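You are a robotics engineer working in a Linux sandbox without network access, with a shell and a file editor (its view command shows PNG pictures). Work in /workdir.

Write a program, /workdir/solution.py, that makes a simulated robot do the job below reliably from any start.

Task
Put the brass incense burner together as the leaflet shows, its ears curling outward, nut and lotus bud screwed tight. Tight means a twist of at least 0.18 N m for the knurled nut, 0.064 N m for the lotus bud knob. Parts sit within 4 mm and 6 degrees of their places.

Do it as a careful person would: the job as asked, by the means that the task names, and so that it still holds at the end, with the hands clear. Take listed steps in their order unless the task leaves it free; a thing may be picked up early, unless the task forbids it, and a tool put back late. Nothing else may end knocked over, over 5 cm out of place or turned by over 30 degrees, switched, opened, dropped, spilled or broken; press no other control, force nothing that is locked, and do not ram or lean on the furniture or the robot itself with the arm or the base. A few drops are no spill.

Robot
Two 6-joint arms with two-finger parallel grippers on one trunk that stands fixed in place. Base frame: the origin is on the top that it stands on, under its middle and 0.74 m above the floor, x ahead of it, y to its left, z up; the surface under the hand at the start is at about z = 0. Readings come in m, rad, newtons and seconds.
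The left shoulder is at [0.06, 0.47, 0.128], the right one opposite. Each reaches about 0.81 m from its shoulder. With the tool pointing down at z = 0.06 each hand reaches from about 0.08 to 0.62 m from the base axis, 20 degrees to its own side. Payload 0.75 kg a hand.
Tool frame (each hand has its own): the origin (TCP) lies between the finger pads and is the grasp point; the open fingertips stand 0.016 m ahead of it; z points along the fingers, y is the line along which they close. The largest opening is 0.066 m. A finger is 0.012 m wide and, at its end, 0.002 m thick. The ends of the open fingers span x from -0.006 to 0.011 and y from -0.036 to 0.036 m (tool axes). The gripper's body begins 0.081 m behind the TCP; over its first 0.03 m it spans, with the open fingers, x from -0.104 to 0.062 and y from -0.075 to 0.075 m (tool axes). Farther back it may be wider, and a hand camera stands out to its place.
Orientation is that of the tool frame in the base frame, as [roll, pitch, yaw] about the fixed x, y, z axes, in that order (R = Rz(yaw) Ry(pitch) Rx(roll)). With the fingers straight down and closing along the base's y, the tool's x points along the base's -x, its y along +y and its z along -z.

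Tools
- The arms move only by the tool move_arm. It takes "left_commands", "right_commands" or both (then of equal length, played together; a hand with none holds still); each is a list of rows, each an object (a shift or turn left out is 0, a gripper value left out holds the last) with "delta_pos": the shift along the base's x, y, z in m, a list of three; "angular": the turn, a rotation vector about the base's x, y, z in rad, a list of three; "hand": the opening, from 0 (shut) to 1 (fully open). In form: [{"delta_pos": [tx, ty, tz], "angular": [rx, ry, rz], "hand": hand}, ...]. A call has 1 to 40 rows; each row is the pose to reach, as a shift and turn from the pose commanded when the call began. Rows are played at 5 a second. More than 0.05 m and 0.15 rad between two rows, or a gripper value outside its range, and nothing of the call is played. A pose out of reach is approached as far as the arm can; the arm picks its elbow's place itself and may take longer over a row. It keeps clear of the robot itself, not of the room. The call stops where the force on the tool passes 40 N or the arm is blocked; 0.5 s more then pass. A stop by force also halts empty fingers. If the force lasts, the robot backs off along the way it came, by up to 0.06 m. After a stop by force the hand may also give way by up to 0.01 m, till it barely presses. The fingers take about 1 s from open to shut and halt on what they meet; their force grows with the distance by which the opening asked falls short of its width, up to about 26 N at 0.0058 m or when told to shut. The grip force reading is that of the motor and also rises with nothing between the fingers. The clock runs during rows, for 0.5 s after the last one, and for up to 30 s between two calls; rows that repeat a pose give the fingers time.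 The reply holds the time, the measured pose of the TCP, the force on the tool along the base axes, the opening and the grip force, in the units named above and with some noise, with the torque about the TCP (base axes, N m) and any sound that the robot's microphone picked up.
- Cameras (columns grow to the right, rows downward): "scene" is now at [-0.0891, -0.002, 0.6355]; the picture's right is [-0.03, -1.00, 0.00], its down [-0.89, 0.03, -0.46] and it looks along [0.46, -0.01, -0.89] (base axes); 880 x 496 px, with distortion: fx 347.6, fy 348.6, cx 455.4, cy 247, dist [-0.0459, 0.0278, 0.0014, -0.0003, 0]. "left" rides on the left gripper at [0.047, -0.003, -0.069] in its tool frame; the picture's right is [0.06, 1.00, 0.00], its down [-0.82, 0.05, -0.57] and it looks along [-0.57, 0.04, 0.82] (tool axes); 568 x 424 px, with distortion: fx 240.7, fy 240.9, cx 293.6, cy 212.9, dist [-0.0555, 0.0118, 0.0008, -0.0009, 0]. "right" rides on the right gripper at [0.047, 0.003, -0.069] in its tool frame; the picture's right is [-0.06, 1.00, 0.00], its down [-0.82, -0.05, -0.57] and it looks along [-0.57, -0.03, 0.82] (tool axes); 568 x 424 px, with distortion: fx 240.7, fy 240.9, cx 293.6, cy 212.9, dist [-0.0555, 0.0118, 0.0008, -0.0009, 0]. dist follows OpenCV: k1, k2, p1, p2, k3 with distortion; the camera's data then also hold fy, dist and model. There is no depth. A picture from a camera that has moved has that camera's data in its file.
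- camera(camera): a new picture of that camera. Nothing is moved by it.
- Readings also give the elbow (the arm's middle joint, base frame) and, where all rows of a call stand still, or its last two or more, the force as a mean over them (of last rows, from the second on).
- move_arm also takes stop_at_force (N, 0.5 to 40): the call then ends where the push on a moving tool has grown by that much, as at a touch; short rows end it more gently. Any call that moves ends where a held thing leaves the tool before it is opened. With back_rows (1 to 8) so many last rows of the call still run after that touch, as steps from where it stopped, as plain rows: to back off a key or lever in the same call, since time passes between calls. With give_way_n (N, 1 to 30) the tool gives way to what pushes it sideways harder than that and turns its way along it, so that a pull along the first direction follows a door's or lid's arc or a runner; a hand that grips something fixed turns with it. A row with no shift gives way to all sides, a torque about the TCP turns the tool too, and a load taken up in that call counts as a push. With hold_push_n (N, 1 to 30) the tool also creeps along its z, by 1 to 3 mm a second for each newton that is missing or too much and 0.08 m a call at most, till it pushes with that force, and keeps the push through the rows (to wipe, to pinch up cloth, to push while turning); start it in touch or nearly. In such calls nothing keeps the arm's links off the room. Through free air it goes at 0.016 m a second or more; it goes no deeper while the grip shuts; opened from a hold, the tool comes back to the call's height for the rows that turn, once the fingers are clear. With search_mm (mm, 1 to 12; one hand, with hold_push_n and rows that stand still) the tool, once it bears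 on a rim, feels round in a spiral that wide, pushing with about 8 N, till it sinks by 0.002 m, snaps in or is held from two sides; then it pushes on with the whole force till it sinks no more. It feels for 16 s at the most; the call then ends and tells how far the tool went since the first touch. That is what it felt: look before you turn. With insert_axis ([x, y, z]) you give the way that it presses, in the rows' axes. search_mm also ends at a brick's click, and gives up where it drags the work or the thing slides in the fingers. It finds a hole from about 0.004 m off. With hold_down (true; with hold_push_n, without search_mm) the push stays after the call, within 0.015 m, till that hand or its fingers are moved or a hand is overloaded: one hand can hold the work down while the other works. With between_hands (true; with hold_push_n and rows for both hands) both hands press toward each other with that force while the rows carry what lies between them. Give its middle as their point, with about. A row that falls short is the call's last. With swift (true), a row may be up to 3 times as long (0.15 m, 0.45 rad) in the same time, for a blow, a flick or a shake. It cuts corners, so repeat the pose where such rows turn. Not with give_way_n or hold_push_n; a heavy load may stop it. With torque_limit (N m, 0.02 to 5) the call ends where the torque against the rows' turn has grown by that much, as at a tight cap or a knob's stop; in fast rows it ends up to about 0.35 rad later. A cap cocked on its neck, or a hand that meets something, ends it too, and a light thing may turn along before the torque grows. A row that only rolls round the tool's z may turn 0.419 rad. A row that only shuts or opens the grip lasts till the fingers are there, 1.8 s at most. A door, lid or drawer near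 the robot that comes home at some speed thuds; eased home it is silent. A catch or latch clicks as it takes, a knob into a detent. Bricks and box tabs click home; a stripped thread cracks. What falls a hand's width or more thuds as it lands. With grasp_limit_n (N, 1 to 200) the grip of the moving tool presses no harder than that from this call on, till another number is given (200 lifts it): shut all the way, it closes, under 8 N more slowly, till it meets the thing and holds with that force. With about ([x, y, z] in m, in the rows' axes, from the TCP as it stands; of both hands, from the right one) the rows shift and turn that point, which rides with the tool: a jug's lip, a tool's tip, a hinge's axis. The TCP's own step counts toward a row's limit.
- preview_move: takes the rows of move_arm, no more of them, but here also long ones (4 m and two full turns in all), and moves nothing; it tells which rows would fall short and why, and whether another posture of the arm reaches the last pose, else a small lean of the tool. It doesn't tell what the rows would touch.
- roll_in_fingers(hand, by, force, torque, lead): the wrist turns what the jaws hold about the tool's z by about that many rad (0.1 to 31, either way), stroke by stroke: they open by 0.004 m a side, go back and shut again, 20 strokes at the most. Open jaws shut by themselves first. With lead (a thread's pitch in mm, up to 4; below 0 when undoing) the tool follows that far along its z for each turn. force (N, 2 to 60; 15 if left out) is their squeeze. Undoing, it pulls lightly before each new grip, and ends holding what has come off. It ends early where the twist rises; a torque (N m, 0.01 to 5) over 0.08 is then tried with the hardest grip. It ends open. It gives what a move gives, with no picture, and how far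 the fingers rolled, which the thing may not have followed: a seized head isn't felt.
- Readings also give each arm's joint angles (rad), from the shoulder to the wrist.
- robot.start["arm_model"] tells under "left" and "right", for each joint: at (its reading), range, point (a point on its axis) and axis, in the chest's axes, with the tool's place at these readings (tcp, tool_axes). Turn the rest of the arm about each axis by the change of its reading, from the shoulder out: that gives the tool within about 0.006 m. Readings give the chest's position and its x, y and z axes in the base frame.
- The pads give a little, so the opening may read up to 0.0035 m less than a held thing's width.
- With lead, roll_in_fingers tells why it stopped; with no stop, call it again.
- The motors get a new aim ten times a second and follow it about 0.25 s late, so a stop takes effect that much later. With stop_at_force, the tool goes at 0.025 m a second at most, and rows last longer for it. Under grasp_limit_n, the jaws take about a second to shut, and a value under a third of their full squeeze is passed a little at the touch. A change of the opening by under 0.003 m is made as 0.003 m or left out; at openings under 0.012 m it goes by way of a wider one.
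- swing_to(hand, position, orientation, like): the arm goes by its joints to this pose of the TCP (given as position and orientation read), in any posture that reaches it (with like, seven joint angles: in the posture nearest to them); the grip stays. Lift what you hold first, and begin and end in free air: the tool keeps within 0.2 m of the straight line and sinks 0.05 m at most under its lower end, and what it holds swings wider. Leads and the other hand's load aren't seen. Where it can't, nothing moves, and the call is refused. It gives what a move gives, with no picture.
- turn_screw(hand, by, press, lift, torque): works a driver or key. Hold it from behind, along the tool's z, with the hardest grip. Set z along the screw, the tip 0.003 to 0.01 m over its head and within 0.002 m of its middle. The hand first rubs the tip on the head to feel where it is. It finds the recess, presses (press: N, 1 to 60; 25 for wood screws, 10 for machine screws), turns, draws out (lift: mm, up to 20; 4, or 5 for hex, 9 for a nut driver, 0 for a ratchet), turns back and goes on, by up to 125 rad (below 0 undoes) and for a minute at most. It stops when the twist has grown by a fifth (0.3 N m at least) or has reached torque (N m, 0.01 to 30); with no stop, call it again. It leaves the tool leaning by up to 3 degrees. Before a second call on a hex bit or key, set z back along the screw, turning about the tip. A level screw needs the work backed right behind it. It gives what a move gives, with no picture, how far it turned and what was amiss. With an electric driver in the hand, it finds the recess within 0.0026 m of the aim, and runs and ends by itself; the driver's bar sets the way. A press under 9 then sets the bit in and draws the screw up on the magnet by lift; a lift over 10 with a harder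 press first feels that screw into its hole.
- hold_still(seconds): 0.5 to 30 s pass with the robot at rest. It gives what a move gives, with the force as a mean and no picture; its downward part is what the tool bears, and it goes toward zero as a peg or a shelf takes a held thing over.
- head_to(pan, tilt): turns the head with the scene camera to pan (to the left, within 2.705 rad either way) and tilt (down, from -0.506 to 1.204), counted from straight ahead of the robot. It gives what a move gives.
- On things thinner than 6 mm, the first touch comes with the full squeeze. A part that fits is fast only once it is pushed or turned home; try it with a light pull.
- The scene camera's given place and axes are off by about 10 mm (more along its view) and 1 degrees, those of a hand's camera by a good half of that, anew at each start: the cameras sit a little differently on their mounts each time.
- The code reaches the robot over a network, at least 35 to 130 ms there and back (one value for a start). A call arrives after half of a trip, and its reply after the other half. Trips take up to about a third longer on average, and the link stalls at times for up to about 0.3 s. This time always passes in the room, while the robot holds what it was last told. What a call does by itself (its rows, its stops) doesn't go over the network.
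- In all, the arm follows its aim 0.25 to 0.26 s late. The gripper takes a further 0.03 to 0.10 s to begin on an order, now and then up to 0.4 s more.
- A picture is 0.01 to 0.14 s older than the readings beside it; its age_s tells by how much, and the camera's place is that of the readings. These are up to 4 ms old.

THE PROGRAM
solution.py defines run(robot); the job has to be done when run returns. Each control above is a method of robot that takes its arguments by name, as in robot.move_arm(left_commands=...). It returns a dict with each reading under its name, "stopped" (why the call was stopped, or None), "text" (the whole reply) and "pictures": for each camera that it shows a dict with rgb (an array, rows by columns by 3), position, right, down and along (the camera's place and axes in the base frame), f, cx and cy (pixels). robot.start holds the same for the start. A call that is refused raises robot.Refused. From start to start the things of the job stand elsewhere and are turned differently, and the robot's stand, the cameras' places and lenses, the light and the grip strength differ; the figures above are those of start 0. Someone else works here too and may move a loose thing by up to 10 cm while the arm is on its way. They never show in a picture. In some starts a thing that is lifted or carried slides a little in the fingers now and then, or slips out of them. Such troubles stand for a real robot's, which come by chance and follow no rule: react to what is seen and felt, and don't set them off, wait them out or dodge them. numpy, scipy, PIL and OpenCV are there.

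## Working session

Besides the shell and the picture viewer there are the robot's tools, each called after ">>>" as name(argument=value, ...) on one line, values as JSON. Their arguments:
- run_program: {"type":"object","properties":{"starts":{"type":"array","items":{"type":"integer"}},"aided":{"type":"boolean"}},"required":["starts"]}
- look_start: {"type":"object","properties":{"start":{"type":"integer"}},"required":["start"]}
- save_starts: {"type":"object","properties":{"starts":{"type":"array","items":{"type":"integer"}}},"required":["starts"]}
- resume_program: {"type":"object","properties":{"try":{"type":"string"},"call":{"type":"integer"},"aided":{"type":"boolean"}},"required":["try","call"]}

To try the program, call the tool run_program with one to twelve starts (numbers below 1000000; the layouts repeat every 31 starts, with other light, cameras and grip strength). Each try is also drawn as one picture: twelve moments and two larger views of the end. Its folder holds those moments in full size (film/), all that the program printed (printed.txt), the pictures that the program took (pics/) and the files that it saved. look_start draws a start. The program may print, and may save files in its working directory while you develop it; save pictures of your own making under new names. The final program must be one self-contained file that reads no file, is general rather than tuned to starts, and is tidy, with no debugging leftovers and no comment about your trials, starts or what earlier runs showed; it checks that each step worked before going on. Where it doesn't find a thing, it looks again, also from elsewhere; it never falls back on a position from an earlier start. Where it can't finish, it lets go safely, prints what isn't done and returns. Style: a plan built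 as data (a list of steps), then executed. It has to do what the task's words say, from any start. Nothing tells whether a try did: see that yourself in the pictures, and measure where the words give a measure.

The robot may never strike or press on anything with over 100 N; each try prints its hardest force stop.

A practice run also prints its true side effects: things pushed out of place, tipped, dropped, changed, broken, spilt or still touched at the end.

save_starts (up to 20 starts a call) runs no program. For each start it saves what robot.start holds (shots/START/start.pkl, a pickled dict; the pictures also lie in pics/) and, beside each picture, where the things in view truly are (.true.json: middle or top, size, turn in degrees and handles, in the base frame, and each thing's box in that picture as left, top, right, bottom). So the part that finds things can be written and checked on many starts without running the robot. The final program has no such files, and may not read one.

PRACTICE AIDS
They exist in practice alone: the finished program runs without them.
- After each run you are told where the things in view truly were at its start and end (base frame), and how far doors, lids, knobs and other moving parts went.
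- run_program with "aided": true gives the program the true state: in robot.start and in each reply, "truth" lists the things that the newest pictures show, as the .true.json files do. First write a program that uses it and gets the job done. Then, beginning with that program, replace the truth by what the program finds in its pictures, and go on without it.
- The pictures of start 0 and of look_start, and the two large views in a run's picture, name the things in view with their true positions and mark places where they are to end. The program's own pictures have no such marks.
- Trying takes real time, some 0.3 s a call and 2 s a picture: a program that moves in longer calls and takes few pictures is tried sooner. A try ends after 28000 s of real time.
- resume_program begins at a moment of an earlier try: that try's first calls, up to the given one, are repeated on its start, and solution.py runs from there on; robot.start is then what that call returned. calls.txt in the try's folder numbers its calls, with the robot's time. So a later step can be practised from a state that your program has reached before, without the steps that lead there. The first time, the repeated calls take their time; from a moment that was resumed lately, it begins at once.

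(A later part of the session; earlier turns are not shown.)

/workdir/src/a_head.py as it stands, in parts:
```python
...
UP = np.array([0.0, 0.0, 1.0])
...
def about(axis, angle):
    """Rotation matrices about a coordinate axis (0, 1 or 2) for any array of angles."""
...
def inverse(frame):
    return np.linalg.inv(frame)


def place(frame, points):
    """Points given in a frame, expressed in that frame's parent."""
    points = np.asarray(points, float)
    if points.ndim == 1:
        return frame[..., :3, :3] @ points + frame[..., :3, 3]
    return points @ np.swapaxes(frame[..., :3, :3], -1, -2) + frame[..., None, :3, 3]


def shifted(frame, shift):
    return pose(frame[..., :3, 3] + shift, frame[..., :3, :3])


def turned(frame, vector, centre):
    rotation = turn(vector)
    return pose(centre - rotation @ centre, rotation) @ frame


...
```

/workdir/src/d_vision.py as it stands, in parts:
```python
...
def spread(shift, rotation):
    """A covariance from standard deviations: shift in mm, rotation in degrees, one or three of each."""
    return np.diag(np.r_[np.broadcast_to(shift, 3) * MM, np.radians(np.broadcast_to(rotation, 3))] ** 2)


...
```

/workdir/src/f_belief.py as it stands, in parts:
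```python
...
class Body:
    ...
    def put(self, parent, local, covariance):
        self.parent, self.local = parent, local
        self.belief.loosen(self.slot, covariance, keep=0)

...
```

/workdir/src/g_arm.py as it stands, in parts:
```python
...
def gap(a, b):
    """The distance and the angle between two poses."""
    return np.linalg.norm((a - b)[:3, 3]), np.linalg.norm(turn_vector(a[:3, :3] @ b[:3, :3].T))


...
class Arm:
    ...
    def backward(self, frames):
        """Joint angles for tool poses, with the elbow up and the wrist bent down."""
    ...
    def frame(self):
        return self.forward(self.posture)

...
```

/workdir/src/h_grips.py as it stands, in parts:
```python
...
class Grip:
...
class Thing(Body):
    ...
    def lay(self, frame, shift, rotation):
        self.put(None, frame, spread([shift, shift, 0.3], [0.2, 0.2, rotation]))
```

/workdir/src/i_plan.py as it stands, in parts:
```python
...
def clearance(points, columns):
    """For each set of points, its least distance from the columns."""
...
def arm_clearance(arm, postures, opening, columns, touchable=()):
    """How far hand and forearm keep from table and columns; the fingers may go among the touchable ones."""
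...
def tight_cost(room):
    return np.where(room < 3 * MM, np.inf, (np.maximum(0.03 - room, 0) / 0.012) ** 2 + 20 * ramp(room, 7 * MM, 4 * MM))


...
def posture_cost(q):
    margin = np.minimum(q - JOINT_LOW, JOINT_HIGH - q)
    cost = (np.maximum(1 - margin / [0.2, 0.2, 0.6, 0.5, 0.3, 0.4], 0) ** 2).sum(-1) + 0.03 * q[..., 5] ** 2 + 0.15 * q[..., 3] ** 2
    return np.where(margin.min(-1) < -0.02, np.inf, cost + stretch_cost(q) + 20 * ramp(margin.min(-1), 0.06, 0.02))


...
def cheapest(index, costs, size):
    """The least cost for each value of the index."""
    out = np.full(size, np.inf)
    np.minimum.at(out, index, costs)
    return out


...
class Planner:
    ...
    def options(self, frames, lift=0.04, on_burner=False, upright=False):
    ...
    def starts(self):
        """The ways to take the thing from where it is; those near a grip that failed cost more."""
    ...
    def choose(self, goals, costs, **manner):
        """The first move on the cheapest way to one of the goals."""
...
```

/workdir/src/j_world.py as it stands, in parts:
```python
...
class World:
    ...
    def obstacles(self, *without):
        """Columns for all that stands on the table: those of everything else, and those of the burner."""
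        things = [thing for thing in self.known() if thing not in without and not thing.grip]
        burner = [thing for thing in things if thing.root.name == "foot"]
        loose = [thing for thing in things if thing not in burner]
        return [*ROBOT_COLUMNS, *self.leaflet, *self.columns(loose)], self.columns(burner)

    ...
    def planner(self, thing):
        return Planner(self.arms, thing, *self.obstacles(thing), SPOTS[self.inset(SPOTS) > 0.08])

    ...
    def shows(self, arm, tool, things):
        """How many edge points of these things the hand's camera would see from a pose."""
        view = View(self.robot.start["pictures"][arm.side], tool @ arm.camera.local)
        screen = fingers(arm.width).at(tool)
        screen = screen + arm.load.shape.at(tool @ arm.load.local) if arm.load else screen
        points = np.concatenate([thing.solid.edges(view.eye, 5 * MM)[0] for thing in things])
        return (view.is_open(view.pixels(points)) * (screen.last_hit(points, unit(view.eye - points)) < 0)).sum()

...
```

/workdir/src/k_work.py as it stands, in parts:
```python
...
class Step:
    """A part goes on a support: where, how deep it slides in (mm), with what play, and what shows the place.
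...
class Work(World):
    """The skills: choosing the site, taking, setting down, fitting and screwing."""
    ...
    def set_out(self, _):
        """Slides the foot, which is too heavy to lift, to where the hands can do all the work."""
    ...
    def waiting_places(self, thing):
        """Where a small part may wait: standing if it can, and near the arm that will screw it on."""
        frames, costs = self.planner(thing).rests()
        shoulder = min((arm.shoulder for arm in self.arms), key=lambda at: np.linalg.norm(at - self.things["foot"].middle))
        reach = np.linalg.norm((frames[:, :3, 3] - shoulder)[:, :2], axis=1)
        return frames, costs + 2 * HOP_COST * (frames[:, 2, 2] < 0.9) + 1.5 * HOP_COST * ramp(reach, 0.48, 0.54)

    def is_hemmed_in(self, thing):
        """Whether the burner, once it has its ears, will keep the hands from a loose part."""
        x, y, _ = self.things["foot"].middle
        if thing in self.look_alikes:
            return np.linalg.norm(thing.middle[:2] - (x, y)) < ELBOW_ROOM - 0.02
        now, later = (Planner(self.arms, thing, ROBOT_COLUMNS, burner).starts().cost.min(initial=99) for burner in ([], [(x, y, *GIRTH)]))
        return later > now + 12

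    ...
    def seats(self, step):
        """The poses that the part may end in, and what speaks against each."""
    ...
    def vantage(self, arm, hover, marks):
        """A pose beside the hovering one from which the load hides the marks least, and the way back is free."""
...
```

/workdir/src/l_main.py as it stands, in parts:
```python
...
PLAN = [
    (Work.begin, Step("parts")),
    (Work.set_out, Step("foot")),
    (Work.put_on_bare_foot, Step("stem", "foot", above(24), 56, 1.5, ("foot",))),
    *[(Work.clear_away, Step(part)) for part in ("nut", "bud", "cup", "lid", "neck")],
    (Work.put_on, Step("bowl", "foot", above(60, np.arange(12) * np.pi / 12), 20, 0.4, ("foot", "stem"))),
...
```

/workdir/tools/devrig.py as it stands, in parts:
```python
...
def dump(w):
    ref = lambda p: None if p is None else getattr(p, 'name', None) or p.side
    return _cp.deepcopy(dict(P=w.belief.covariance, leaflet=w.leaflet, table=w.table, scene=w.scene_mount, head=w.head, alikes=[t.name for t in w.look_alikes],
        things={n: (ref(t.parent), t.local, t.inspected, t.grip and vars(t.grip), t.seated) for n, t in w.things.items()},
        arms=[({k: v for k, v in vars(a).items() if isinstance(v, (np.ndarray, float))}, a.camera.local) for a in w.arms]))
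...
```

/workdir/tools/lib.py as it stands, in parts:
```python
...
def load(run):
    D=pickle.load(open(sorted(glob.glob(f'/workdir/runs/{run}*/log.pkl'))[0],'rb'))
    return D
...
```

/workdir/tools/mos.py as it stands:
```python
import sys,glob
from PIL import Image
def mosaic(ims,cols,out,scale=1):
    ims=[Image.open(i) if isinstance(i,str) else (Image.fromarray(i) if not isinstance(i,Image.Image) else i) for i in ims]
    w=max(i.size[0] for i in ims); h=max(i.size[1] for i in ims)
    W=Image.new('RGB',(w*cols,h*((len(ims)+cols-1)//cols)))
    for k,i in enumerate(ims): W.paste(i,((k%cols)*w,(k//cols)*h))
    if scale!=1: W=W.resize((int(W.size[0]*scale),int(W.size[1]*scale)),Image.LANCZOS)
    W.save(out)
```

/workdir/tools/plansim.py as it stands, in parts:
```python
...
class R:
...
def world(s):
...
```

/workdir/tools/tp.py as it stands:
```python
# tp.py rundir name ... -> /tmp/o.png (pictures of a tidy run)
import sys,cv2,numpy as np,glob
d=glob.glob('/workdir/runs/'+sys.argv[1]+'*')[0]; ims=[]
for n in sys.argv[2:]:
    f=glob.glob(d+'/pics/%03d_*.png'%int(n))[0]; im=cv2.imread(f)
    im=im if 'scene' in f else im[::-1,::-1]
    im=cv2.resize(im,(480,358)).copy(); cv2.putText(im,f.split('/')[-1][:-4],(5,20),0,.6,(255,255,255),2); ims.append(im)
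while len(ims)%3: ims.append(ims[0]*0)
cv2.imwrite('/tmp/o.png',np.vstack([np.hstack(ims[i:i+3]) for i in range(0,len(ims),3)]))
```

```bash
cd /workdir; cat src/c_parts.py src/f_belief.py; grep -n swing_to runs/032_start148/calls.txt | awk '{print $1,$2}' | tr '\n' ';' | cut -c1-1500; sed -n 445,500p runs/032_start148/calls.txt | tr '\n' ';'; cat runs/032_start148/pics/499_right.json | head -c 900
```

```text
# ---------------------------------------------------------------- the burner's parts

HALF_TURN = pose(rotation=about(2, np.pi))
SOCKET_RADIUS, SOCKET_TOP = 70.4, 39.6

FOOT = Shape(Lathe([(0, 0), (66, 0), (66, 8.5), (31, 22), (4, 22), (4, 78), (3.2, 80), (0, 80)], (2, 3, 4, 6)))
STEM = Shape(Lathe([(6.7, 0), (18.3, 0), (25.2, 14), (25.2, 22), (18.3, 36), (6.7, 36), (6.7, 0)], (0, 1, 4, 5)))
SOCKET = Shape(box(60.9, 63.6, 16.8, 15.7, SOCKET_TOP), box(77.2, 79.9, 16.8, 15.7, SOCKET_TOP),
               box(60.9, 79.9, 2.7, 15.7, SOCKET_TOP, 7.05), box(60.9, 79.9, 2.7, 15.7, SOCKET_TOP, -7.05),
               box(50, 60.9, 11, 25, 34.4))
SOCKETS = SOCKET + SOCKET.at(HALF_TURN)
BASIN = Shape(Lathe([(4.5, 0), (20, 0), (34.7, 4), (49.3, 12), (54.1, 20), (56, 26.4), (53, 37), (49.3, 44), (48.4, 48),
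                     (50, 49), (50, 56), (46.2, 56), (46.2, 30), (40, 16), (24, 3), (4.5, 3), (4.5, 0)], (9, 10, 11, 15)))
BOWL = BASIN + SOCKETS
NUT = Shape(Lathe([(4.5, 10), (4.5, 0), (9.7, 0), (9.7, 18.8), (13.3, 18.8), (13.3, 39), (0, 39)], (1, 2, 3, 4, 5)))
EAR = Shape(box(-5, 5, 7.6, 0, 22.4), slab([(-6.5, 22.4), (6.5, 22.4), (10.1, 49.7), (-3.1, 49.7)], 7.6),
            slab([(-3.1, 49.7), (10.1, 49.7), (18.9, 65.6), (13.7, 80), (1.2, 66.8)], 7.6),
            slab([(23.2 + 10.8 * np.cos(a), 74.4 + 10.8 * np.sin(a)) for a in np.arange(20) * np.pi / 10], 10))
NECK = Shape(Lathe([(24.6, 6.4), (41, 6.4), (41, 0), (44, 0), (44, 6.4), (54, 6.4), (54, 10.5), (28.5, 10.5),
                    (28.5, 28), (25.9, 28), (24.6, 25.6), (24.6, 6.4)], range(10)))
CUP = Shape(Lathe([(0, 0), (20.4, 0), (22.9, 3.7), (22.9, 22), (27.5, 22), (27.5, 36), (25.4, 36), (25.4, 31), (0, 31)],
                  (4, 5, 6)))
LID = Shape(Lathe([(0, 0), (36, 0), (36, 3), (32.7, 6), (32.7, 33.8), (22.5, 43.4), (11, 47.7), (11, 61.6), (3, 61.6),
                   (3, 71), (1.5, 73), (0, 73)], (6, 7, 8)))
BUD = Shape(Lathe([(3.3, 8), (3.3, 0), (9, 0), (9, 4.8), (13.2, 12.3), (13.2, 24.2), (0, 42.2)], (1, 2)))
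HOLDER = Shape(box(15.1, 35.3, 18.4, 8, 28.2))
HOLDERS = HOLDER + HOLDER.at(HALF_TURN)
STAND = Shape(box(-60, 60, 60, 0, 8)) + HOLDERS
STAND_IN_BLOCKS = Shape(*[box(x, x + 30, 30, 0, 8, y) for x in (-60, -30, 0, 30) for y in (-15, 15)]) + HOLDERS
IN_STAND = [side @ pose([25.2 * MM, 0, 8 * MM]) for side in (np.eye(4), HALF_TURN)]
LEAFLET_WIDTH = 0.42

ARM_BASES = {"left": pose([0.06, 0.47, 0]), "right": pose([0.06, -0.47, 0])}
PLATE = Block([(111.7 * np.cos(a), 111.7 * np.sin(a), z) for a in np.radians(np.arange(22.5, 360, 45)) for z in (0, 7)])
TURRET = Shape(Lathe([(0, 0), (72, 0), (72, 130), (0, 130)]), box(-200, 0, 112, 0, 50))
MAST_FOOT = Lathe([(0, 0), (47, 0), (47, 60), (0, 60)])
MAST = Shape(MAST_FOOT, box(-170, -110, 62, 300, 301))
LANDMARKS = Shape(MAST_FOOT, *[(PLATE, base) for base in ARM_BASES.values()])


def lying(a, b):
    """A turned part on its side, touching the table with two corners (radius, height) of its outline."""
    rotation = about(1, np.arctan2(b[0] - a[0], b[1] - a[1]) - np.pi / 2)
    return pose(rotation @ [a[0] + b[0], 0, -a[1] - b[1]] * MM / 2, rotation)


def upside_down(height):
    return pose(height * MM * UP, about(1, np.pi))


def flat(side):
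    """An ear on one of its faces."""
    rotation = about(0, side * np.radians(89))
    return pose(4.5 * MM * UP - rotation @ EAR.middle, rotation)


def grounded(shape, rotation):
    """A shape turned so, with its middle over the origin and its lowest point on the table."""
    return pose(-rotation @ shape.middle * [1, 1, 0] - (shape.corners @ rotation[2]).min() * UP, rotation)


def fingers(opening):
    """Both fingers in the tool's frame, drawn a little too large."""
    corners = np.array([(10, -0.5, 17.5), (-2, -0.5, 17.5), (10, 3, 17.5), (-2, 3, 17.5), (-18, 3, -30), (18, 3, -30),
                        (18, 20, -25), (-18, 20, -25), (23, 30, -50), (-26, 6, -55), (-26, 32, -55), (23, 6, -50)])
    return Shape(*[Block((corners + [0, opening / 2 / MM, 0]) * [1, side, 1]) for side in (1, -1)])


class FingerOutline:
    """The fingers' outline as their own camera sees it."""
    middle = np.zeros(3)

    def __init__(self, opening):
        corners = np.array([(16.96, 17.96, -25), (8.74, -0.32, 16.54), (-0.82, -0.85, 15.21), (-16.98, 3.55, -30)]) * MM
        shares = [np.linspace(0, 0.96, 30), np.linspace(0.15, 0.85, 12), np.linspace(0.04, 1, 30)]
        runs = list(zip(corners + [0, opening / 2, 0], np.diff(corners, axis=0), shares))
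        points = np.concatenate([start + np.outer(share, run) for start, run, share in runs])
        tangents = np.concatenate([np.tile(unit(run), (len(share), 1)) for _, run, share in runs])
        self.points, self.tangents = np.r_[points, points * [1, -1, 1]], np.r_[-tangents, tangents * [1, -1, 1]]

    def edges(self, *_):
        return self.points, self.tangents, np.ones(len(self.points), bool)

# ---------------------------------------------------------------- what is known, and how well

def cross_matrix(a):
    return np.cross(np.eye(3), a)


class Belief:
    """One Kalman filter over the errors of both arms, their cameras and all things."""

    def __init__(self):
        self.covariance, self.members = np.zeros((0, 0)), []

    def enrol(self, member, covariance):
        first = len(self.covariance)
        self.covariance = block_diag(self.covariance, covariance)
        self.members.append(member)
        return slice(first, len(self.covariance))

    def columns(self, slot, slope):
        out = np.zeros((6, len(self.covariance)))
        out[:, slot] = slope
        return out

    def loosen(self, slot, covariance, keep=1.0):
        """Keeps a share of what is known about these errors, and adds new doubt."""
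        self.covariance[slot] *= keep
        self.covariance[:, slot] *= keep
        self.covariance[slot, slot] += covariance

    def doubt(self, slope):
        return slope @ self.covariance @ slope.T

    def surprise(self, slope, departure, noise):
        return departure @ np.linalg.solve(self.doubt(slope) + noise, departure)

    def update(self, slope, departure, noise):
        gain = self.covariance @ slope.T @ np.linalg.inv(self.doubt(slope) + noise)
        self.covariance -= gain @ slope @ self.covariance
        self.covariance = (self.covariance + self.covariance.T) / 2
        for member in self.members:
            member.correct(gain[member.slot] @ departure)


class Body:
    """Something with an uncertain pose that rides on a parent: an arm, another body, or None for the table."""

    def __init__(self, belief):
        self.belief, self.slot = belief, belief.enrol(self, np.zeros((6, 6)))
        self.parent = self.local = None

    def put(self, parent, local, covariance):
        self.parent, self.local = parent, local
        self.belief.loosen(self.slot, covariance, keep=0)

    @property
    def ground(self):
        return self.parent.frame if self.parent else np.eye(4)

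    @property
    def frame(self):
        return self.ground @ self.local

    @property
    def pivot(self):
        return np.zeros(3) if isinstance(self.parent, Arm) else self.local[:3, 3]

    def own_slope(self, point):
        axes, lever = self.ground[:3, :3], point - place(self.ground, self.pivot)
        return np.block([[axes, -cross_matrix(lever) @ axes], [0 * axes, axes]])

    def slope(self, point):
        """How all errors shift a point that rides with the body, and turn it."""
        return self.belief.columns(self.slot, self.own_slope(point)) + (self.parent.slope(point) if self.parent else 0)

    def correct(self, change):
        if self.local is not None:
            self.local = shifted(turned(self.local, change[3:], self.pivot), change[:3])
1:1 0.8;5:5 5.2;20:20 42.5;24:24 47.7;197:197 346.2;203:203 357.7;209:209 369.3;219:219 386.2;225:225 398.0;231:231 410.1;239:239 424.4;248:248 438.5;249:249 439.3;256:256 456.5;257:257 457.3;267:267 470.6;268:268 471.5;344:344 579.2;347:347 582.0;362:362 605.5;366:366 611.0;369:369 613.8;383:383 632.7;387:387 638.9;390:390 641.7;463:463 746.5;486:486 781.3;489:489 785.6;514:514 823.7;517:517 828.0;537:537 863.9;541:541 869.1;555:555 886.8;581:581 924.6;584:584 928.9;616:616 975.4;619:619 979.6;639:639 1025.2;643:643 1030.5;663:663 1054.0;670:670 1068.7;673:673 1072.9;695:695 1108.2;698:698 1112.4;718:718 1158.1;722:722 1163.4;736:736 1181.0;740:740 1184.8;744:744 1190.1;
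445 717.6 s move_arm;446 719.6 s move_arm;447 720.8 s move_arm;448 722.6 s move_arm;449 722.7 s camera;450 729.0 s move_arm;451 729.1 s camera;452 734.6 s move_arm;453 738.9 s move_arm;454 739.0 s camera;455 740.5 s move_arm;456 740.5 s camera;457 741.8 s move_arm;458 741.9 s camera;459 743.6 s move_arm;460 743.7 s camera;461 744.9 s move_arm;462 745.7 s move_arm;463 746.5 s swing_to;464 748.4 s move_arm;465 748.5 s camera;466 756.1 s move_arm;467 756.2 s camera;468 759.6 s move_arm;469 760.6 s move_arm;470 760.7 s camera;471 763.8 s move_arm;472 764.8 s move_arm;473 764.9 s camera;474 768.2 s move_arm;475 769.2 s move_arm;476 770.2 s move_arm;477 771.2 s move_arm;478 772.4 s move_arm;479 773.4 s move_arm;480 774.4 s move_arm;481 775.4 s move_arm;482 776.4 s move_arm;483 777.4 s move_arm;484 778.4 s move_arm;485 780.5 s move_arm;486 781.3 s swing_to;487 782.3 s move_arm;488 784.8 s move_arm;489 785.6 s swing_to;490 790.1 s move_arm;491 790.2 s camera;492 796.2 s move_arm;493 796.3 s camera;494 800.2 s move_arm;495 801.2 s move_arm;496 802.2 s move_arm;497 803.2 s move_arm;498 803.3 s camera;499 806.4 s move_arm;500 807.4 s move_arm;{"position": [0.0971, -0.3242, 0.1042], "right": [-0.89, 0.4548, -0.0336], "down": [0.4147, 0.8378, 0.3553], "along": [0.1897, 0.3023, -0.9342], "f": 240.7, "cx": 293.6, "cy": 212.9, "fy": 240.9, "dist": [-0.0555, 0.0118, 0.0008, -0.0009, 0], "model": "radial", "age_s": 0.11}
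```

```bash
cd /workdir; cat src/b_shapes.py | sed -n 1,137p; cat tools/lib.py; cat tools/plansim.py | head -60
```

```text
# ---------------------------------------------------------------- shapes

class Lathe:
    """A turned solid: a closed outline of (radius, height) in mm, and which of its corners show as creases."""

    def __init__(self, outline, creases=()):
        self.outline = np.array(outline, float) * MM
        self.creases = creases
        ring = about(2, np.arange(24) * np.pi / 12)[:, :, 0]
        rings = np.array([ring * r + UP * z for r, z in self.outline])
        self.corners = rings.reshape(-1, 3)
        self.hulls = np.concatenate([rings[:-1], rings[1:]], 1)

    def edges(self, eye, step):
        """Points and tangents of the outlines and creases that face the eye."""
        start, run = self.outline[:-1], np.diff(self.outline, axis=0)
        length = np.linalg.norm(run, axis=1)
        normal = np.c_[run[:, 1], -run[:, 0]] / length[:, None]
        facing = normal[:, 0] * np.hypot(eye[0], eye[1])
        limit = normal[:, 0] * start[:, 0] + normal[:, 1] * (start[:, 1] - eye[2])
        rows = []
        for i, (r, z) in enumerate(start):
            if abs(limit[i]) < facing[i]:
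                count = max(round(length[i] / step), 1)
                along = start[i] + (np.arange(count)[:, None] + 0.5) / count * run[i]
                for angle in np.arccos(limit[i] / facing[i]) * np.array([1, -1]):
                    rows.append(np.c_[along, np.tile([angle, *run[i] / length[i], 0], (count, 1))])
            if r > 0.5 * MM:
                angle = np.linspace(0, 2 * np.pi, max(int(2 * np.pi * r / step), 16), endpoint=False)
                before, after = (facing[j] * np.cos(angle) > limit[j] for j in (i - 1, i))
                angle = angle[(before != after) | (before & (i in self.creases))]
                rows.append(np.outer(angle, [0, 0, 1, 0, 0, 0]) + [r, z, 0, 0, 0, 1])
        r, z, angle, out, up, around = np.concatenate(rows).T
        c, s = np.cos(angle + np.arctan2(eye[1], eye[0])), np.sin(angle + np.arctan2(eye[1], eye[0]))
        return np.c_[r * c, r * s, z], np.c_[out * c - around * s, out * s + around * c, up]

    def last_hit(self, points, rays):
        """How far along each ray the solid is last met; minus infinity for a miss."""
        start, run = self.outline[:-1], np.diff(self.outline, axis=0)
        rise = np.where(abs(run[:, 1]) < 1e-6, 1e-6, run[:, 1])
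        height = points[:, 2:] - start[:, 1]
        radius, growth = start[:, 0] + run[:, 0] / rise * height, run[:, 0] / rise * rays[:, 2:]
        a = (rays[:, :2] ** 2).sum(1)[:, None] - growth ** 2 + 1e-12
        b = (points[:, :2] * rays[:, :2]).sum(1)[:, None] - radius * growth
        gap = b * b - a * ((points[:, :2] ** 2).sum(1)[:, None] - radius ** 2)
        far = (np.multiply.outer([1, -1], np.sqrt(np.maximum(gap, 0))) - b) / a
        share = (height + far * rays[:, 2:]) / rise
        return np.where((gap > 0) & (share >= 0) & (share <= 1), far, -np.inf).max((0, 2))


class Block:
    """A convex solid, given by its corners in mm."""

    def __init__(self, corners):
        self.corners = np.array(corners, float) * MM
        self.hulls = self.corners[None]
        hull = ConvexHull(self.corners)
        self.planes = hull.equations
        self.sides = [(*np.delete(hull.simplices[f], k), f, g) for f in range(len(hull.simplices))
                      for k, g in enumerate(hull.neighbors[f])
                      if f < g and self.planes[f, :3] @ self.planes[g, :3] < 0.9999]

    def edges(self, eye, step):
        facing = self.planes @ np.r_[eye, 1] > 0
        points, tangents = [], []
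        for a, b, f, g in self.sides:
            if facing[f] != facing[g] or facing[f] and self.planes[f, :3] @ self.planes[g, :3] < 0.5:
                run = self.corners[b] - self.corners[a]
                count = max(round(np.linalg.norm(run) / step), 1)
                points.append(self.corners[a] + (np.arange(count)[:, None] + 0.5) / count * run)
                tangents.append(np.tile(unit(run), (count, 1)))
        return np.concatenate(points), np.concatenate(tangents)

    def last_hit(self, points, rays):
        slope = rays @ self.planes[:, :3].T + 1e-12
        far = -(points @ self.planes[:, :3].T + self.planes[:, 3]) / slope
        enter, leave = np.where(slope < 0, far, -np.inf).max(1), np.where(slope > 0, far, np.inf).min(1)
        return np.where(enter < leave, leave, -np.inf)


def slab(outline, thickness, y=0):
    """A convex outline in x and z, drawn out along y."""
    return Block([(x, y + side * thickness / 2, z) for x, z in outline for side in (-1, 1)])


def box(x0, x1, width, z0, z1, y=0):
    return slab([(x0, z0), (x1, z0), (x1, z1), (x0, z1)], width, y)


class Shape:
    """Solids that move together, each with its pose in the shape's frame."""

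    def __init__(self, *solids):
        self.solids = [s if isinstance(s, tuple) else (s, np.eye(4)) for s in solids]

    def __add__(self, other):
        return Shape(*self.solids, *other.solids)

    def at(self, frame):
        return Shape(*[(solid, frame @ own) for solid, own in self.solids])

    @cached_property
    def corners(self):
        return np.concatenate([place(own, solid.corners) for solid, own in self.solids])

    @cached_property
    def middle(self):
        return (self.corners.min(0) + self.corners.max(0)) / 2

    @cached_property
    def hulls(self):
        """Sets of points whose convex hulls together cover the shape."""
        return [hull for solid, own in self.solids for hull in place(own, solid.hulls)]

    def last_hit(self, points, rays):
        far = np.full(len(points), -np.inf)
        for solid, own in self.solids:
            far = np.maximum(far, solid.last_hit((points - own[:3, 3]) @ own[:3, :3], rays @ own[:3, :3]))
        return far

    def edges(self, eye, step, others=None):
        """The edges seen from the eye: points, tangents, and whether only the room lies beyond each."""
        points, tangents = [], []
        for solid, own in self.solids:
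            p, t = solid.edges(place(inverse(own), eye), step)
            points.append(place(own, p))
            tangents.append(t @ own[:3, :3].T)
        points, tangents = np.concatenate(points), np.concatenate(tangents)
        everything = self + others if others else self
        seen = everything.last_hit(points, unit(eye - points)) < 1.5 * MM
        points, tangents = points[seen], tangents[seen]
        rays = unit(eye - points)
        aside = unit(np.cross(rays, tangents)) * 1.2 * MM
        left, right = (np.isfinite(everything.last_hit(points + side * aside, rays)) for side in (1, -1))
        return points, np.where((left & ~right)[:, None], -tangents, tangents), left != right

import glob,pickle,sys,json,time
sys.path.insert(0,'/workdir/tools')
for f in sorted(glob.glob('/workdir/src/[a-y]_*.py')): exec(compile(open(f).read(),f,'exec'))
from mos import mosaic
from scipy.spatial.transform import Rotation as Rot
np.set_printoptions(precision=2,suppress=True,linewidth=200)
def tcp_of(r,h): return pose(r[h+'_position'],Rot.from_euler('xyz',r[h+'_orientation']).as_matrix())
def true_pose(o):
    n=o['name'].split()[-1]; c=np.array(o['centre']); H=o['size'][2]; R=about(2,np.radians(o['yaw']))
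    if o['tilt']>80 and n in('nut','knob'): R=R@about(1,-np.pi/2)
    return pose(c-R[:,2]*H/2,R)
def draw(v,uvs,zoom=3,pad=14,box=None,text=None,flip=True,gamma=.8):
    A=np.concatenate(uvs)
    x0,y0=np.clip(A.min(0)-pad,0,v.size-20).astype(int); x1,y1=np.clip(A.max(0)+pad,[x0+20,y0+20],v.size).astype(int)
    if box: x0,y0,x1,y1=box
    if zoom>20: zoom=zoom/max(x1-x0,y1-y0)
    im=cv2.resize((255*(v.rgb[y0:y1,x0:x1]/255.)**gamma).astype(np.uint8),None,fx=zoom,fy=zoom,interpolation=cv2.INTER_CUBIC)
    for uv,col in zip(uvs,[(0,255,255),(255,0,255),(255,255,255),(255,0,0),(0,0,255)]*9):
        for u in uv:
            if abs(u).max()<3000: cv2.circle(im,tuple((((u-[x0,y0]+.5)*zoom-.5)*16).round().astype(int).tolist()),16,col,-1,cv2.LINE_AA,4)
    if flip: im=im[::-1,::-1].copy()
    if text: cv2.putText(im,text,(2,12),0,.42,(255,255,255))
    return im
def dots(f):
    X,T,o=f.edges(f.frame); uv=f.view.pixels(place(f.frame,X)); k=f.view.is_open(uv)>0
    return [uv[o&k],uv[~o&k]] if k.any() else [uv]
def finger_hulls(w):
    P=np.array([(8.7,-.3,16.5),(-.8,-.85,15.2),(-17,3.55,-30),(17,18,-25),(22,28,-50),(-25,6,-55),(-25,30,-55)])*MM+[0,w/2,0]
    return [P*[1,s,1] for s in(1,-1)]
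def load(run):
    D=pickle.load(open(sorted(glob.glob(f'/workdir/runs/{run}*/log.pkl'))[0],'rb'))
    return D
def pic_of(r,c=None):
    p=r['pictures'][c or list(r['pictures'])[0]]
    return p if p.get('rgb') is not None else dict(p,rgb=cv2.imdecode(p['png'],1)[...,::-1].copy())
def scatter(x,y,c=None,title='',size=(250,230)):
    im=np.full((size[1],size[0],3),255,np.uint8); x,y=np.asarray(x,float),np.asarray(y,float)
    c=np.zeros(len(x)) if c is None else np.asarray(c,float); col=cv2.applyColorMap((255*(c-c.min())/(np.ptp(c)+1e-9)).astype(np.uint8),cv2.COLORMAP_JET)[:,0]
    f=lambda v,V,n:int(8+(n-30)*(v-V.min())/(np.ptp(V)+1e-9))
    cv2.line(im,(f(0,x,size[0]),0),(f(0,x,size[0]),999),(200,200,200)); cv2.line(im,(0,size[1]-f(0,y,size[1])),(999,size[1]-f(0,y,size[1])),(200,200,200))
    for a,b,k in zip(x,y,col): cv2.circle(im,(f(a,x,size[0]),size[1]-f(b,y,size[1])),2,k.tolist(),-1)
    cv2.putText(im,'%s x%.3g:%.3g y%.3g:%.3g'%(title,x.min(),x.max(),y.min(),y.max()),(1,10),0,.36,(0,0,0)); cv2.rectangle(im,(0,0),(size[0]-1,size[1]-1),0)
    return im
def state_of(run,tag):
    D=load(run); g=dict(globals()); exec(open('/workdir/tools/devrig.py').read(),g)
    class R: start=D['log'][0][2]
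    return g['restore'](R,D['states'][tag][1]),D
import sys; sys.path.insert(0,'/workdir/tools')
from lib import *
class R:
    def __init__(s,st): s.start=st
    def camera(s,camera): return dict(pictures=s.start['pictures'])
def desc(m):
    T=m.start@m.grip.frame; E=m.end@m.grip.frame
    return '%s%+.0f'%(m.arm.side[0],np.degrees(np.arcsin(-T[2,0])))
def world(s):
    st=pickle.load(open(f'/workdir/shots/{s}/start.pkl','rb')); w=Work(R(st))
    w.viewpoints=lambda:[w.scene_view()]
    T=json.load(open(f'/workdir/shots/{s}/pics/000_scene.true.json'))['things']
    P={o['name'].split()[-1].replace('knob','bud'):o for o in T}
    w.missing=[w.things[n] for n in LARGE_TO_SMALL]
    try: w.find()
    except Trouble: pass
    for n in LARGE_TO_SMALL: w.things[n].lay(true_pose(P[n]),1,1)
    return w
def sim(s):
    w=world(s); t=time.time(); out=[]
    for act,step in PLAN[1:]:
        th=w.things[step.part]; hops=[]
        try:
            if step.part=='foot':
                w.slide=lambda th,m:(out.append('slide %s(%.1f) %s'%(desc(m),m.cost,(m.end-m.start)[:2,3])),th.lay(m.end,1,1)); w.set_out(step); continue
            elif not step.support:
                if not w.is_hemmed_in(th): continue
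                goals=lambda:w.waiting_places(th); manner={}; hops.append('*')
            else: goals=lambda:w.seats(step); manner=dict(lift=step.lift,on_burner=True,upright=bool(step.torque))
            for k in range(5):
                m=w.planner(th).choose(*goals(),**manner); hops.append(desc(m)+('(%.0f)'%m.cost if k==0 else ''))
                if m.final: break
                th.lay(m.end,1,1)
            if step.watched:
                a=m.arm; keep=a.reading; a.reading=a.backward(shifted(m.end,.035*UP)@m.grip.frame); got=[]
                w.travel=lambda b,t,o:got.append(t@b.mount); f=shifted(m.end,.02*UP); w.post_watcher(a,f); a.reading=keep
                e=got and place(inverse(f),got[0][:3,3]); hops.append('W%.0f/%.0f'%(np.degrees(np.arctan2(abs(e[1]),e[0])),1e3*np.linalg.norm(e)) if got else 'NOWATCH')
            if step.support: sp=w.things[step.support]; th.put(sp,inverse(sp.frame)@m.end,spread(1,1))
            else: th.lay(m.end,1,1)
        except Trouble as e:
            hops.append('FAIL')
            if step.support: sp=w.things[step.support]; th.put(sp,step.seats[-1 if 'sec' in step.part else 0],spread(1,1))
        out.append(step.part.split()[-1]+':'+','.join(hops))
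    print(s,' '.join(out),'%.0fs'%(time.time()-t),flush=True)
if __name__=='__main__':
    for s in eval(sys.argv[1]): sim(s)
```

View /workdir/runs/032_start143/film.png

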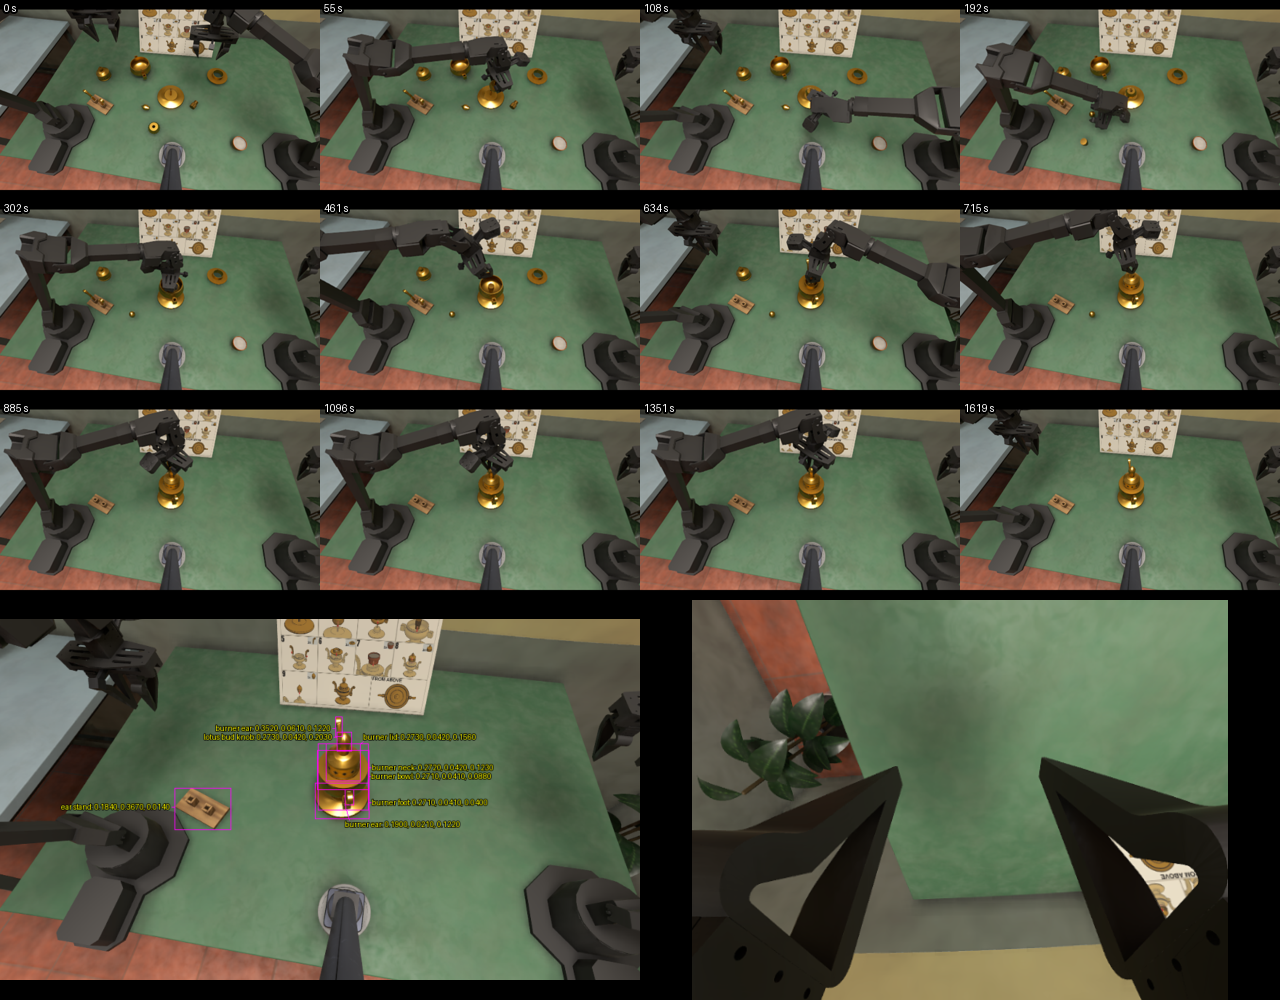

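```bash
cd /workdir
nproc; cat > /tmp/v1.py <<'E'
import sys; sys.path.insert(0,'/workdir/tools')
from plansim import *
def go(s):
    w=world(s)
    w.slide=lambda th,m:th.lay(m.end,1,1); w.set_out(None)
    for act,step in PLAN[2:9]:
        th=w.things[step.part]
        if not step.support:
            if not w.is_hemmed_in(th): continue
            goals=lambda:w.waiting_places(th); manner={}
        else: goals=lambda:w.seats(step); manner=dict(lift=step.lift,on_burner=True,upright=bool(step.torque))
        for k in range(5):
            m=w.planner(th).choose(*goals(),**manner)
            if m.final: break
            th.lay(m.end,1,1)
        if step.part=='bowl': break
        if step.support: sp=w.things[step.support]; th.put(sp,inverse(sp.frame)@m.end,spread(1,1))
        else: th.lay(m.end,1,1)
    pl=w.planner(th); g,c=goals(); st,en=pl.starts(),pl.options(g,**manner)
    tot=en.cost+c[en.state]+cheapest(st.hold,st.cost,len(pl.holds))[en.hold]
    out=[]
    for k in np.argsort(tot)[:6]:
        arm,grip=pl.holds[en.hold[k]]
        th.put(arm,inverse(grip.frame),spread(1,1)); th.grip=grip; arm.load=th; arm.width=grip.width
        hover=shifted(en.frame[k],step.lift*UP)@grip.frame; marks=[w.things[n] for n in step.marks]
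        t=time.time(); v=w.vantage(arm,hover,marks); t=time.time()-t
        out.append('%s %.1f:%d(%.0f)'%(arm.side[0],tot[k],w.shows(arm,v,marks),1e3*gap(v,hover)[0])); arm.load=None
    print(s,' '.join(out),'%.1fs'%t,flush=True)
if __name__=='__main__':
    from multiprocessing import Pool
    Pool(4).map(go,eval(sys.argv[1]),1)
E
OMP_NUM_THREADS=1 timeout 560 python /tmp/v1.py "range(31)"
```

```text
2
0 l 7.1:42(0) l 7.2:62(30) l 7.2:58(30) l 7.2:118(62) l 7.2:171(60) l 7.2:138(62) 0.9s
2 r 6.5:51(30) r 6.5:130(62) r 6.5:118(62) r 6.5:152(62) r 6.5:143(60) r 6.5:138(62) 1.1s
1 r 6.6:22(0) r 6.6:35(0) r 6.6:35(0) r 6.6:35(0) r 6.6:23(0) r 6.6:124(60) 1.1s
3 r 8.0:207(90) r 8.0:162(60) l 8.0:74(60) l 8.0:152(90) l 8.0:196(91) l 8.1:156(62) 1.1s
5 l 7.6:23(0) l 7.7:167(60) l 7.8:35(0) l 7.9:174(60) l 7.9:35(0) l 7.9:146(60) 1.2s
6 l 4.9:169(60) l 5.0:123(62) l 5.0:149(62) l 5.0:196(90) l 5.0:220(91) l 5.0:232(91) 1.1s
4 l 5.5:174(60) l 5.5:173(60) l 5.5:183(60) l 5.5:184(60) l 5.6:167(60) l 5.6:174(60) 1.1s
8 l 4.2:170(60) l 4.2:229(91) l 4.3:224(91) l 4.3:224(91) l 4.3:222(91) l 4.3:215(90) 1.2s
7 l 6.6:35(0) l 6.6:41(30) l 6.7:114(60) l 6.7:20(0) l 6.7:102(60) l 6.7:23(0) 1.1s
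9 r 5.7:181(60) r 5.8:175(60) r 5.8:173(60) r 5.8:175(60) r 5.9:175(62) r 5.9:33(0) 1.2s
11 l 7.5:144(60) l 7.6:162(90) l 7.6:139(90) l 7.7:206(90) l 7.8:201(90) l 7.8:179(90) 1.1s
10 l 6.9:33(0) l 6.9:33(0) l 6.9:21(0) l 6.9:143(60) l 7.0:23(0) l 7.0:161(60) 1.2s
12 r 6.9:42(0) r 6.9:35(0) r 6.9:35(0) r 6.9:22(0) r 7.0:35(0) r 7.0:76(62) 1.0s
14 r 4.9:162(62) r 4.9:151(60) r 4.9:172(60) r 5.0:168(62) r 5.0:203(95) r 5.0:170(60) 1.1s
15 l 4.3:204(91) l 4.3:193(62) l 4.3:232(91) l 4.3:219(91) l 4.3:193(62) l 4.4:171(60) 1.2s
17 l 4.4:236(91) l 4.4:178(62) l 4.4:217(91) l 4.4:232(91) l 4.4:186(62) l 4.4:191(62) 1.2s
13 l 7.2:25(0) l 7.4:35(0) l 7.5:99(62) l 7.5:35(0) l 7.6:144(60) l 7.8:35(0) 1.1s
16 r 6.7:20(0) r 6.7:23(0) r 6.7:37(0) r 6.7:35(0) r 6.7:166(60) r 6.7:134(60) 1.2s
18 l 4.4:177(60) l 4.4:213(91) l 4.4:209(90) l 4.4:211(90) l 4.4:170(60) l 4.4:221(91) 1.0s
19 l 4.9:173(62) l 4.9:178(62) l 4.9:225(91) l 4.9:228(91) l 4.9:221(90) l 4.9:188(62) 1.1s
20 l 4.4:162(60) l 4.4:169(60) l 4.5:214(91) l 4.5:178(62) l 4.5:182(62) l 4.5:180(62) 1.0s
22 l 4.4:192(62) l 4.4:208(91) l 4.4:229(91) l 4.4:174(62) l 4.5:222(91) l 4.5:222(91) 1.1s
21 r 5.8:107(60) r 5.8:167(60) r 5.9:173(60) r 5.9:161(60) r 6.0:170(60) r 6.1:170(62) 1.2s
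25 l 5.6:170(60) l 5.6:157(60) l 5.7:177(62) l 6.1:179(60) l 6.2:53(30) l 6.2:168(60) 1.0s
23 r 5.6:171(60) r 5.6:148(60) r 5.6:178(60) r 5.7:171(60) r 5.7:151(62) r 5.8:35(0) 1.1s
24 l 6.7:224(90) l 6.7:234(90) l 6.7:174(62) l 6.7:212(91) l 6.7:161(60) l 6.8:188(62) 1.1s
26 r 7.6:23(0) r 7.7:148(60) r 7.8:135(60) r 8.2:96(60) r 8.2:202(91) r 8.2:158(62) 1.2s
27 l 7.0:24(0) l 7.1:42(0) l 7.1:38(0) l 7.2:35(0) l 7.2:38(0) l 7.3:156(60) 1.2s
29 l 5.8:188(60) l 5.9:187(60) l 5.9:124(60) l 5.9:172(60) l 5.9:171(60) l 5.9:172(60) 0.6s
28 l 6.8:32(0) r 6.8:226(91) l 6.8:100(60) r 6.8:189(62) l 6.8:22(0) l 6.8:116(60) 0.4s
30 r 5.1:159(60) r 5.1:207(90) r 5.1:200(90) r 5.1:205(90) r 5.1:165(62) r 5.2:201(90) 0.5s
```

```bash
cd /workdir; cat > /tmp/v2.py <<'E'
import sys; sys.path.insert(0,'/workdir/tools')
from plansim import *
def states(s,part='bowl',n=6):
    w=world(s)
    w.slide=lambda th,m:th.lay(m.end,1,1); w.set_out(None)
    for act,step in PLAN[2:]:
        th=w.things[step.part]
        if not step.support:
            if not w.is_hemmed_in(th): continue
            goals=lambda:w.waiting_places(th); manner={}
        else: goals=lambda:w.seats(step); manner=dict(lift=step.lift,on_burner=True,upright=bool(step.torque))
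        for k in range(5):
            m=w.planner(th).choose(*goals(),**manner)
            if m.final: break
            th.lay(m.end,1,1)
        if step.support:
            pl=w.planner(th); g,c=goals(); st,en=pl.starts(),pl.options(g,**manner)
            tot=en.cost+c[en.state]+cheapest(st.hold,st.cost,len(pl.holds))[en.hold]
            yield step,{n:(getattr(t.parent,'name',None),t.local.copy()) for n,t in w.things.items()},w.leaflet,[(pl.holds[en.hold[k]][0].side,vars(pl.holds[en.hold[k]][1]),en.frame[k],tot[k]) for k in np.argsort(tot)[:n] if np.isfinite(tot[k])]
        if step.support: sp=w.things[step.support]; th.put(sp,inverse(sp.frame)@m.end,spread(1,1))
        else: th.lay(m.end,1,1)
def go(s): return [(vars(a),b,c,d) for a,b,c,d in states(s)]
if __name__=='__main__':
    from multiprocessing import Pool
    pickle.dump(Pool(2).map(go,range(31),1),open('/tmp/vstates.pkl','wb'))
E
OMP_NUM_THREADS=1 timeout 570 python /tmp/v2.py; ls -la /tmp/vstates.pkl
```

```text
-rw-r--r-- 1 agent agent 1160240 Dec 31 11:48 /tmp/vstates.pkl
```

```bash
cd /workdir; cat > /tmp/v3.py <<'E'
import sys; sys.path.insert(0,'/workdir/tools')
from plansim import *
ST=pickle.load(open('/tmp/vstates.pkl','rb'))
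st0=pickle.load(open('/workdir/shots/0/start.pkl','rb'))
def cases(part,layouts=range(31),n=3):
    for s in layouts:
        for step,things,leaf,ways in ST[s]:
            if step['part']!=part: continue
            for side,g,end,tot in ways[:n]:
                w=Work(R(st0)); w.leaflet=leaf; step_=Step(**step)
                for nm,(p,l) in things.items(): w.things[nm].put(p and w.things[p],l,spread(1,1))
                arm=[a for a in w.arms if a.side==side][0]; grip=Grip(**g); th=w.things[part]
                th.put(arm,inverse(grip.frame),spread(1,1)); th.grip=grip; arm.load=th; arm.width=grip.width
                yield s,w,arm,shifted(end,step_.lift*UP)@grip.frame,[w.things[m] for m in step_.marks]
if __name__=='__main__':
  for s,w,arm,hover,marks in cases('bowl',[27,1,16,10],1):
    print(s,arm.side,arm.backward(hover),'reach',np.linalg.norm((hover[:3,3]-arm.shoulder)[:2]).round(3))
    loose,burner=w.obstacles(); rows=[]
    for roll in (0,.8,-.8,1.5,-1.5):
      best=[]
      for radius in (0,.03,.06,.09,.12,.15):
        for rise in (0,.03):
          for a in np.arange(8 if radius else 1)*np.pi/4:
            off=about(2,a)@[radius,0,rise]
            tools=np.array([turned(shifted(hover,off*[sh,sh,1]),roll*sh*UP,shifted(hover,off*[sh,sh,1])[:3,3]) for sh in (1,.5,0)])
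            q=arm.backward(tools); room=np.minimum(arm_clearance(arm,q,arm.width,loose+burner),clearance(place(tools@arm.load.local,arm.load.shape.corners),loose+burner))
            c=(posture_cost(q)+tight_cost(room+.005)).max()
            if np.isfinite(c): n=w.shows(arm,tools[0],marks); best.append((round(.3*c-6*np.sqrt(n/230)+20*np.linalg.norm(off),1),int(n),radius,rise,int(np.degrees(a)),round(c,1)))
      print('  roll',roll,[tuple(map(float,b)) for b in sorted(best)[:2]],'| most',[tuple(map(float,b)) for b in sorted(best,key=lambda b:-b[1])[:1]])
E
OMP_NUM_THREADS=1 python /tmp/v3.py
```

```text
27 left [-1.28  0.56  0.97  0.    1.61 -1.17] reach 0.509
  roll 0 [(-1.9, 24.0, 0.0, 0.0, 0.0, 0.0), (-1.5, 29.0, 0.03, 0.0, 180.0, 0.0)] | most [(0.8, 59.0, 0.06, 0.03, 0.0, 8.2)]
  roll 0.8 [(-2.6, 70.0, 0.03, 0.0, 0.0, 0.4), (-2.5, 63.0, 0.03, 0.0, 45.0, 0.1)] | most [(-1.9, 88.0, 0.03, 0.0, 315.0, 4.1)]
  roll -0.8 [(-2.1, 28.0, 0.0, 0.0, 0.0, 0.0), (-1.8, 44.0, 0.03, 0.0, 225.0, 0.9)] | most [(8.3, 166.0, 0.06, 0.03, 225.0, 40.4)]
  roll 1.5 [(-4.0, 107.0, 0.0, 0.0, 0.0, 0.3), (-4.0, 146.0, 0.03, 0.0, 0.0, 0.5)] | most [(-0.4, 187.0, 0.03, 0.03, 315.0, 14.0)]
  roll -1.5 [(-3.3, 196.0, 0.06, 0.03, 180.0, 2.9), (-3.1, 86.0, 0.03, 0.0, 180.0, 0.0)] | most [(7.9, 199.0, 0.06, 0.03, 225.0, 40.3)]
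1 right [ 1.21  0.55  0.98 -0.    1.61  0.98] reach 0.508
  roll 0 [(-1.8, 20.0, 0.0, 0.0, 0.0, 0.0), (-1.6, 32.0, 0.03, 0.0, 180.0, 0.0)] | most [(2.6, 95.0, 0.09, 0.0, 135.0, 15.6)]
  roll 0.8 [(-2.9, 174.0, 0.06, 0.0, 135.0, 3.9), (-2.3, 60.0, 0.03, 0.0, 135.0, 0.5)] | most [(0.5, 227.0, 0.09, 0.0, 135.0, 15.6)]
  roll -0.8 [(-3.7, 127.0, 0.03, 0.0, 0.0, 0.5), (-3.3, 171.0, 0.03, 0.0, 45.0, 4.1)] | most [(-0.2, 176.0, 0.03, 0.03, 45.0, 13.9)]
  roll 1.5 [(-4.2, 216.0, 0.06, 0.03, 180.0, 0.8), (-4.1, 178.0, 0.06, 0.0, 180.0, 0.0)] | most [(-3.7, 242.0, 0.09, 0.03, 180.0, 1.8)]
  roll -1.5 [(-4.7, 144.0, 0.0, 0.0, 0.0, 0.2), (-4.5, 178.0, 0.03, 0.0, 0.0, 0.6)] | most [(-0.7, 210.0, 0.03, 0.03, 45.0, 14.0)]
16 right [ 1.18  0.56  0.97 -0.    1.61  0.82] reach 0.509
  roll 0 [(-1.8, 20.0, 0.0, 0.0, 0.0, 0.0), (-1.7, 33.0, 0.03, 0.0, 180.0, 0.0)] | most [(1.6, 139.0, 0.09, 0.0, 135.0, 15.0)]
  roll 0.8 [(-2.8, 174.0, 0.06, 0.0, 135.0, 3.9), (-2.3, 59.0, 0.03, 0.0, 135.0, 0.6)] | most [(0.2, 236.0, 0.09, 0.0, 135.0, 14.9)]
  roll -0.8 [(-3.1, 96.0, 0.03, 0.0, 0.0, 0.7), (-2.7, 47.0, 0.0, 0.0, 0.0, 0.1)] | most [(0.6, 156.0, 0.03, 0.03, 45.0, 15.8)]
  roll 1.5 [(-4.4, 201.0, 0.06, 0.0, 180.0, 0.0), (-4.4, 228.0, 0.06, 0.03, 180.0, 0.9)] | most [(-4.0, 246.0, 0.09, 0.03, 180.0, 0.9)]
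  roll -1.5 [(-4.7, 144.0, 0.0, 0.0, 0.0, 0.2), (-4.4, 172.0, 0.03, 0.0, 0.0, 0.7)] | most [(-0.1, 211.0, 0.03, 0.03, 45.0, 15.8)]
10 left [-1.27  0.53  1.01 -0.    1.6   1.28] reach 0.504
  roll 0 [(-2.4, 37.0, 0.0, 0.0, 0.0, 0.0), (-1.9, 110.0, 0.06, 0.0, 225.0, 3.5)] | most [(0.8, 111.0, 0.06, 0.03, 225.0, 12.2)]
  roll 0.8 [(-2.7, 113.0, 0.06, 0.0, 0.0, 1.0), (-2.4, 59.0, 0.03, 0.0, 0.0, 0.0)] | most [(1.1, 227.0, 0.12, 0.0, 0.0, 15.6)]
  roll -0.8 [(-3.6, 117.0, 0.03, 0.0, 225.0, 0.4), (-3.4, 106.0, 0.03, 0.0, 180.0, 0.2)] | most [(-2.9, 141.0, 0.03, 0.03, 225.0, 3.0)]
  roll 1.5 [(-4.5, 231.0, 0.06, 0.0, 0.0, 1.0), (-4.0, 179.0, 0.03, 0.03, 0.0, 1.6)] | most [(0.0, 272.0, 0.09, 0.03, 0.0, 15.5)]
  roll -1.5 [(-4.6, 147.0, 0.0, 0.0, 0.0, 0.6), (-4.6, 189.0, 0.03, 0.0, 225.0, 0.7)] | most [(1.1, 228.0, 0.09, 0.0, 225.0, 17.5)]
```

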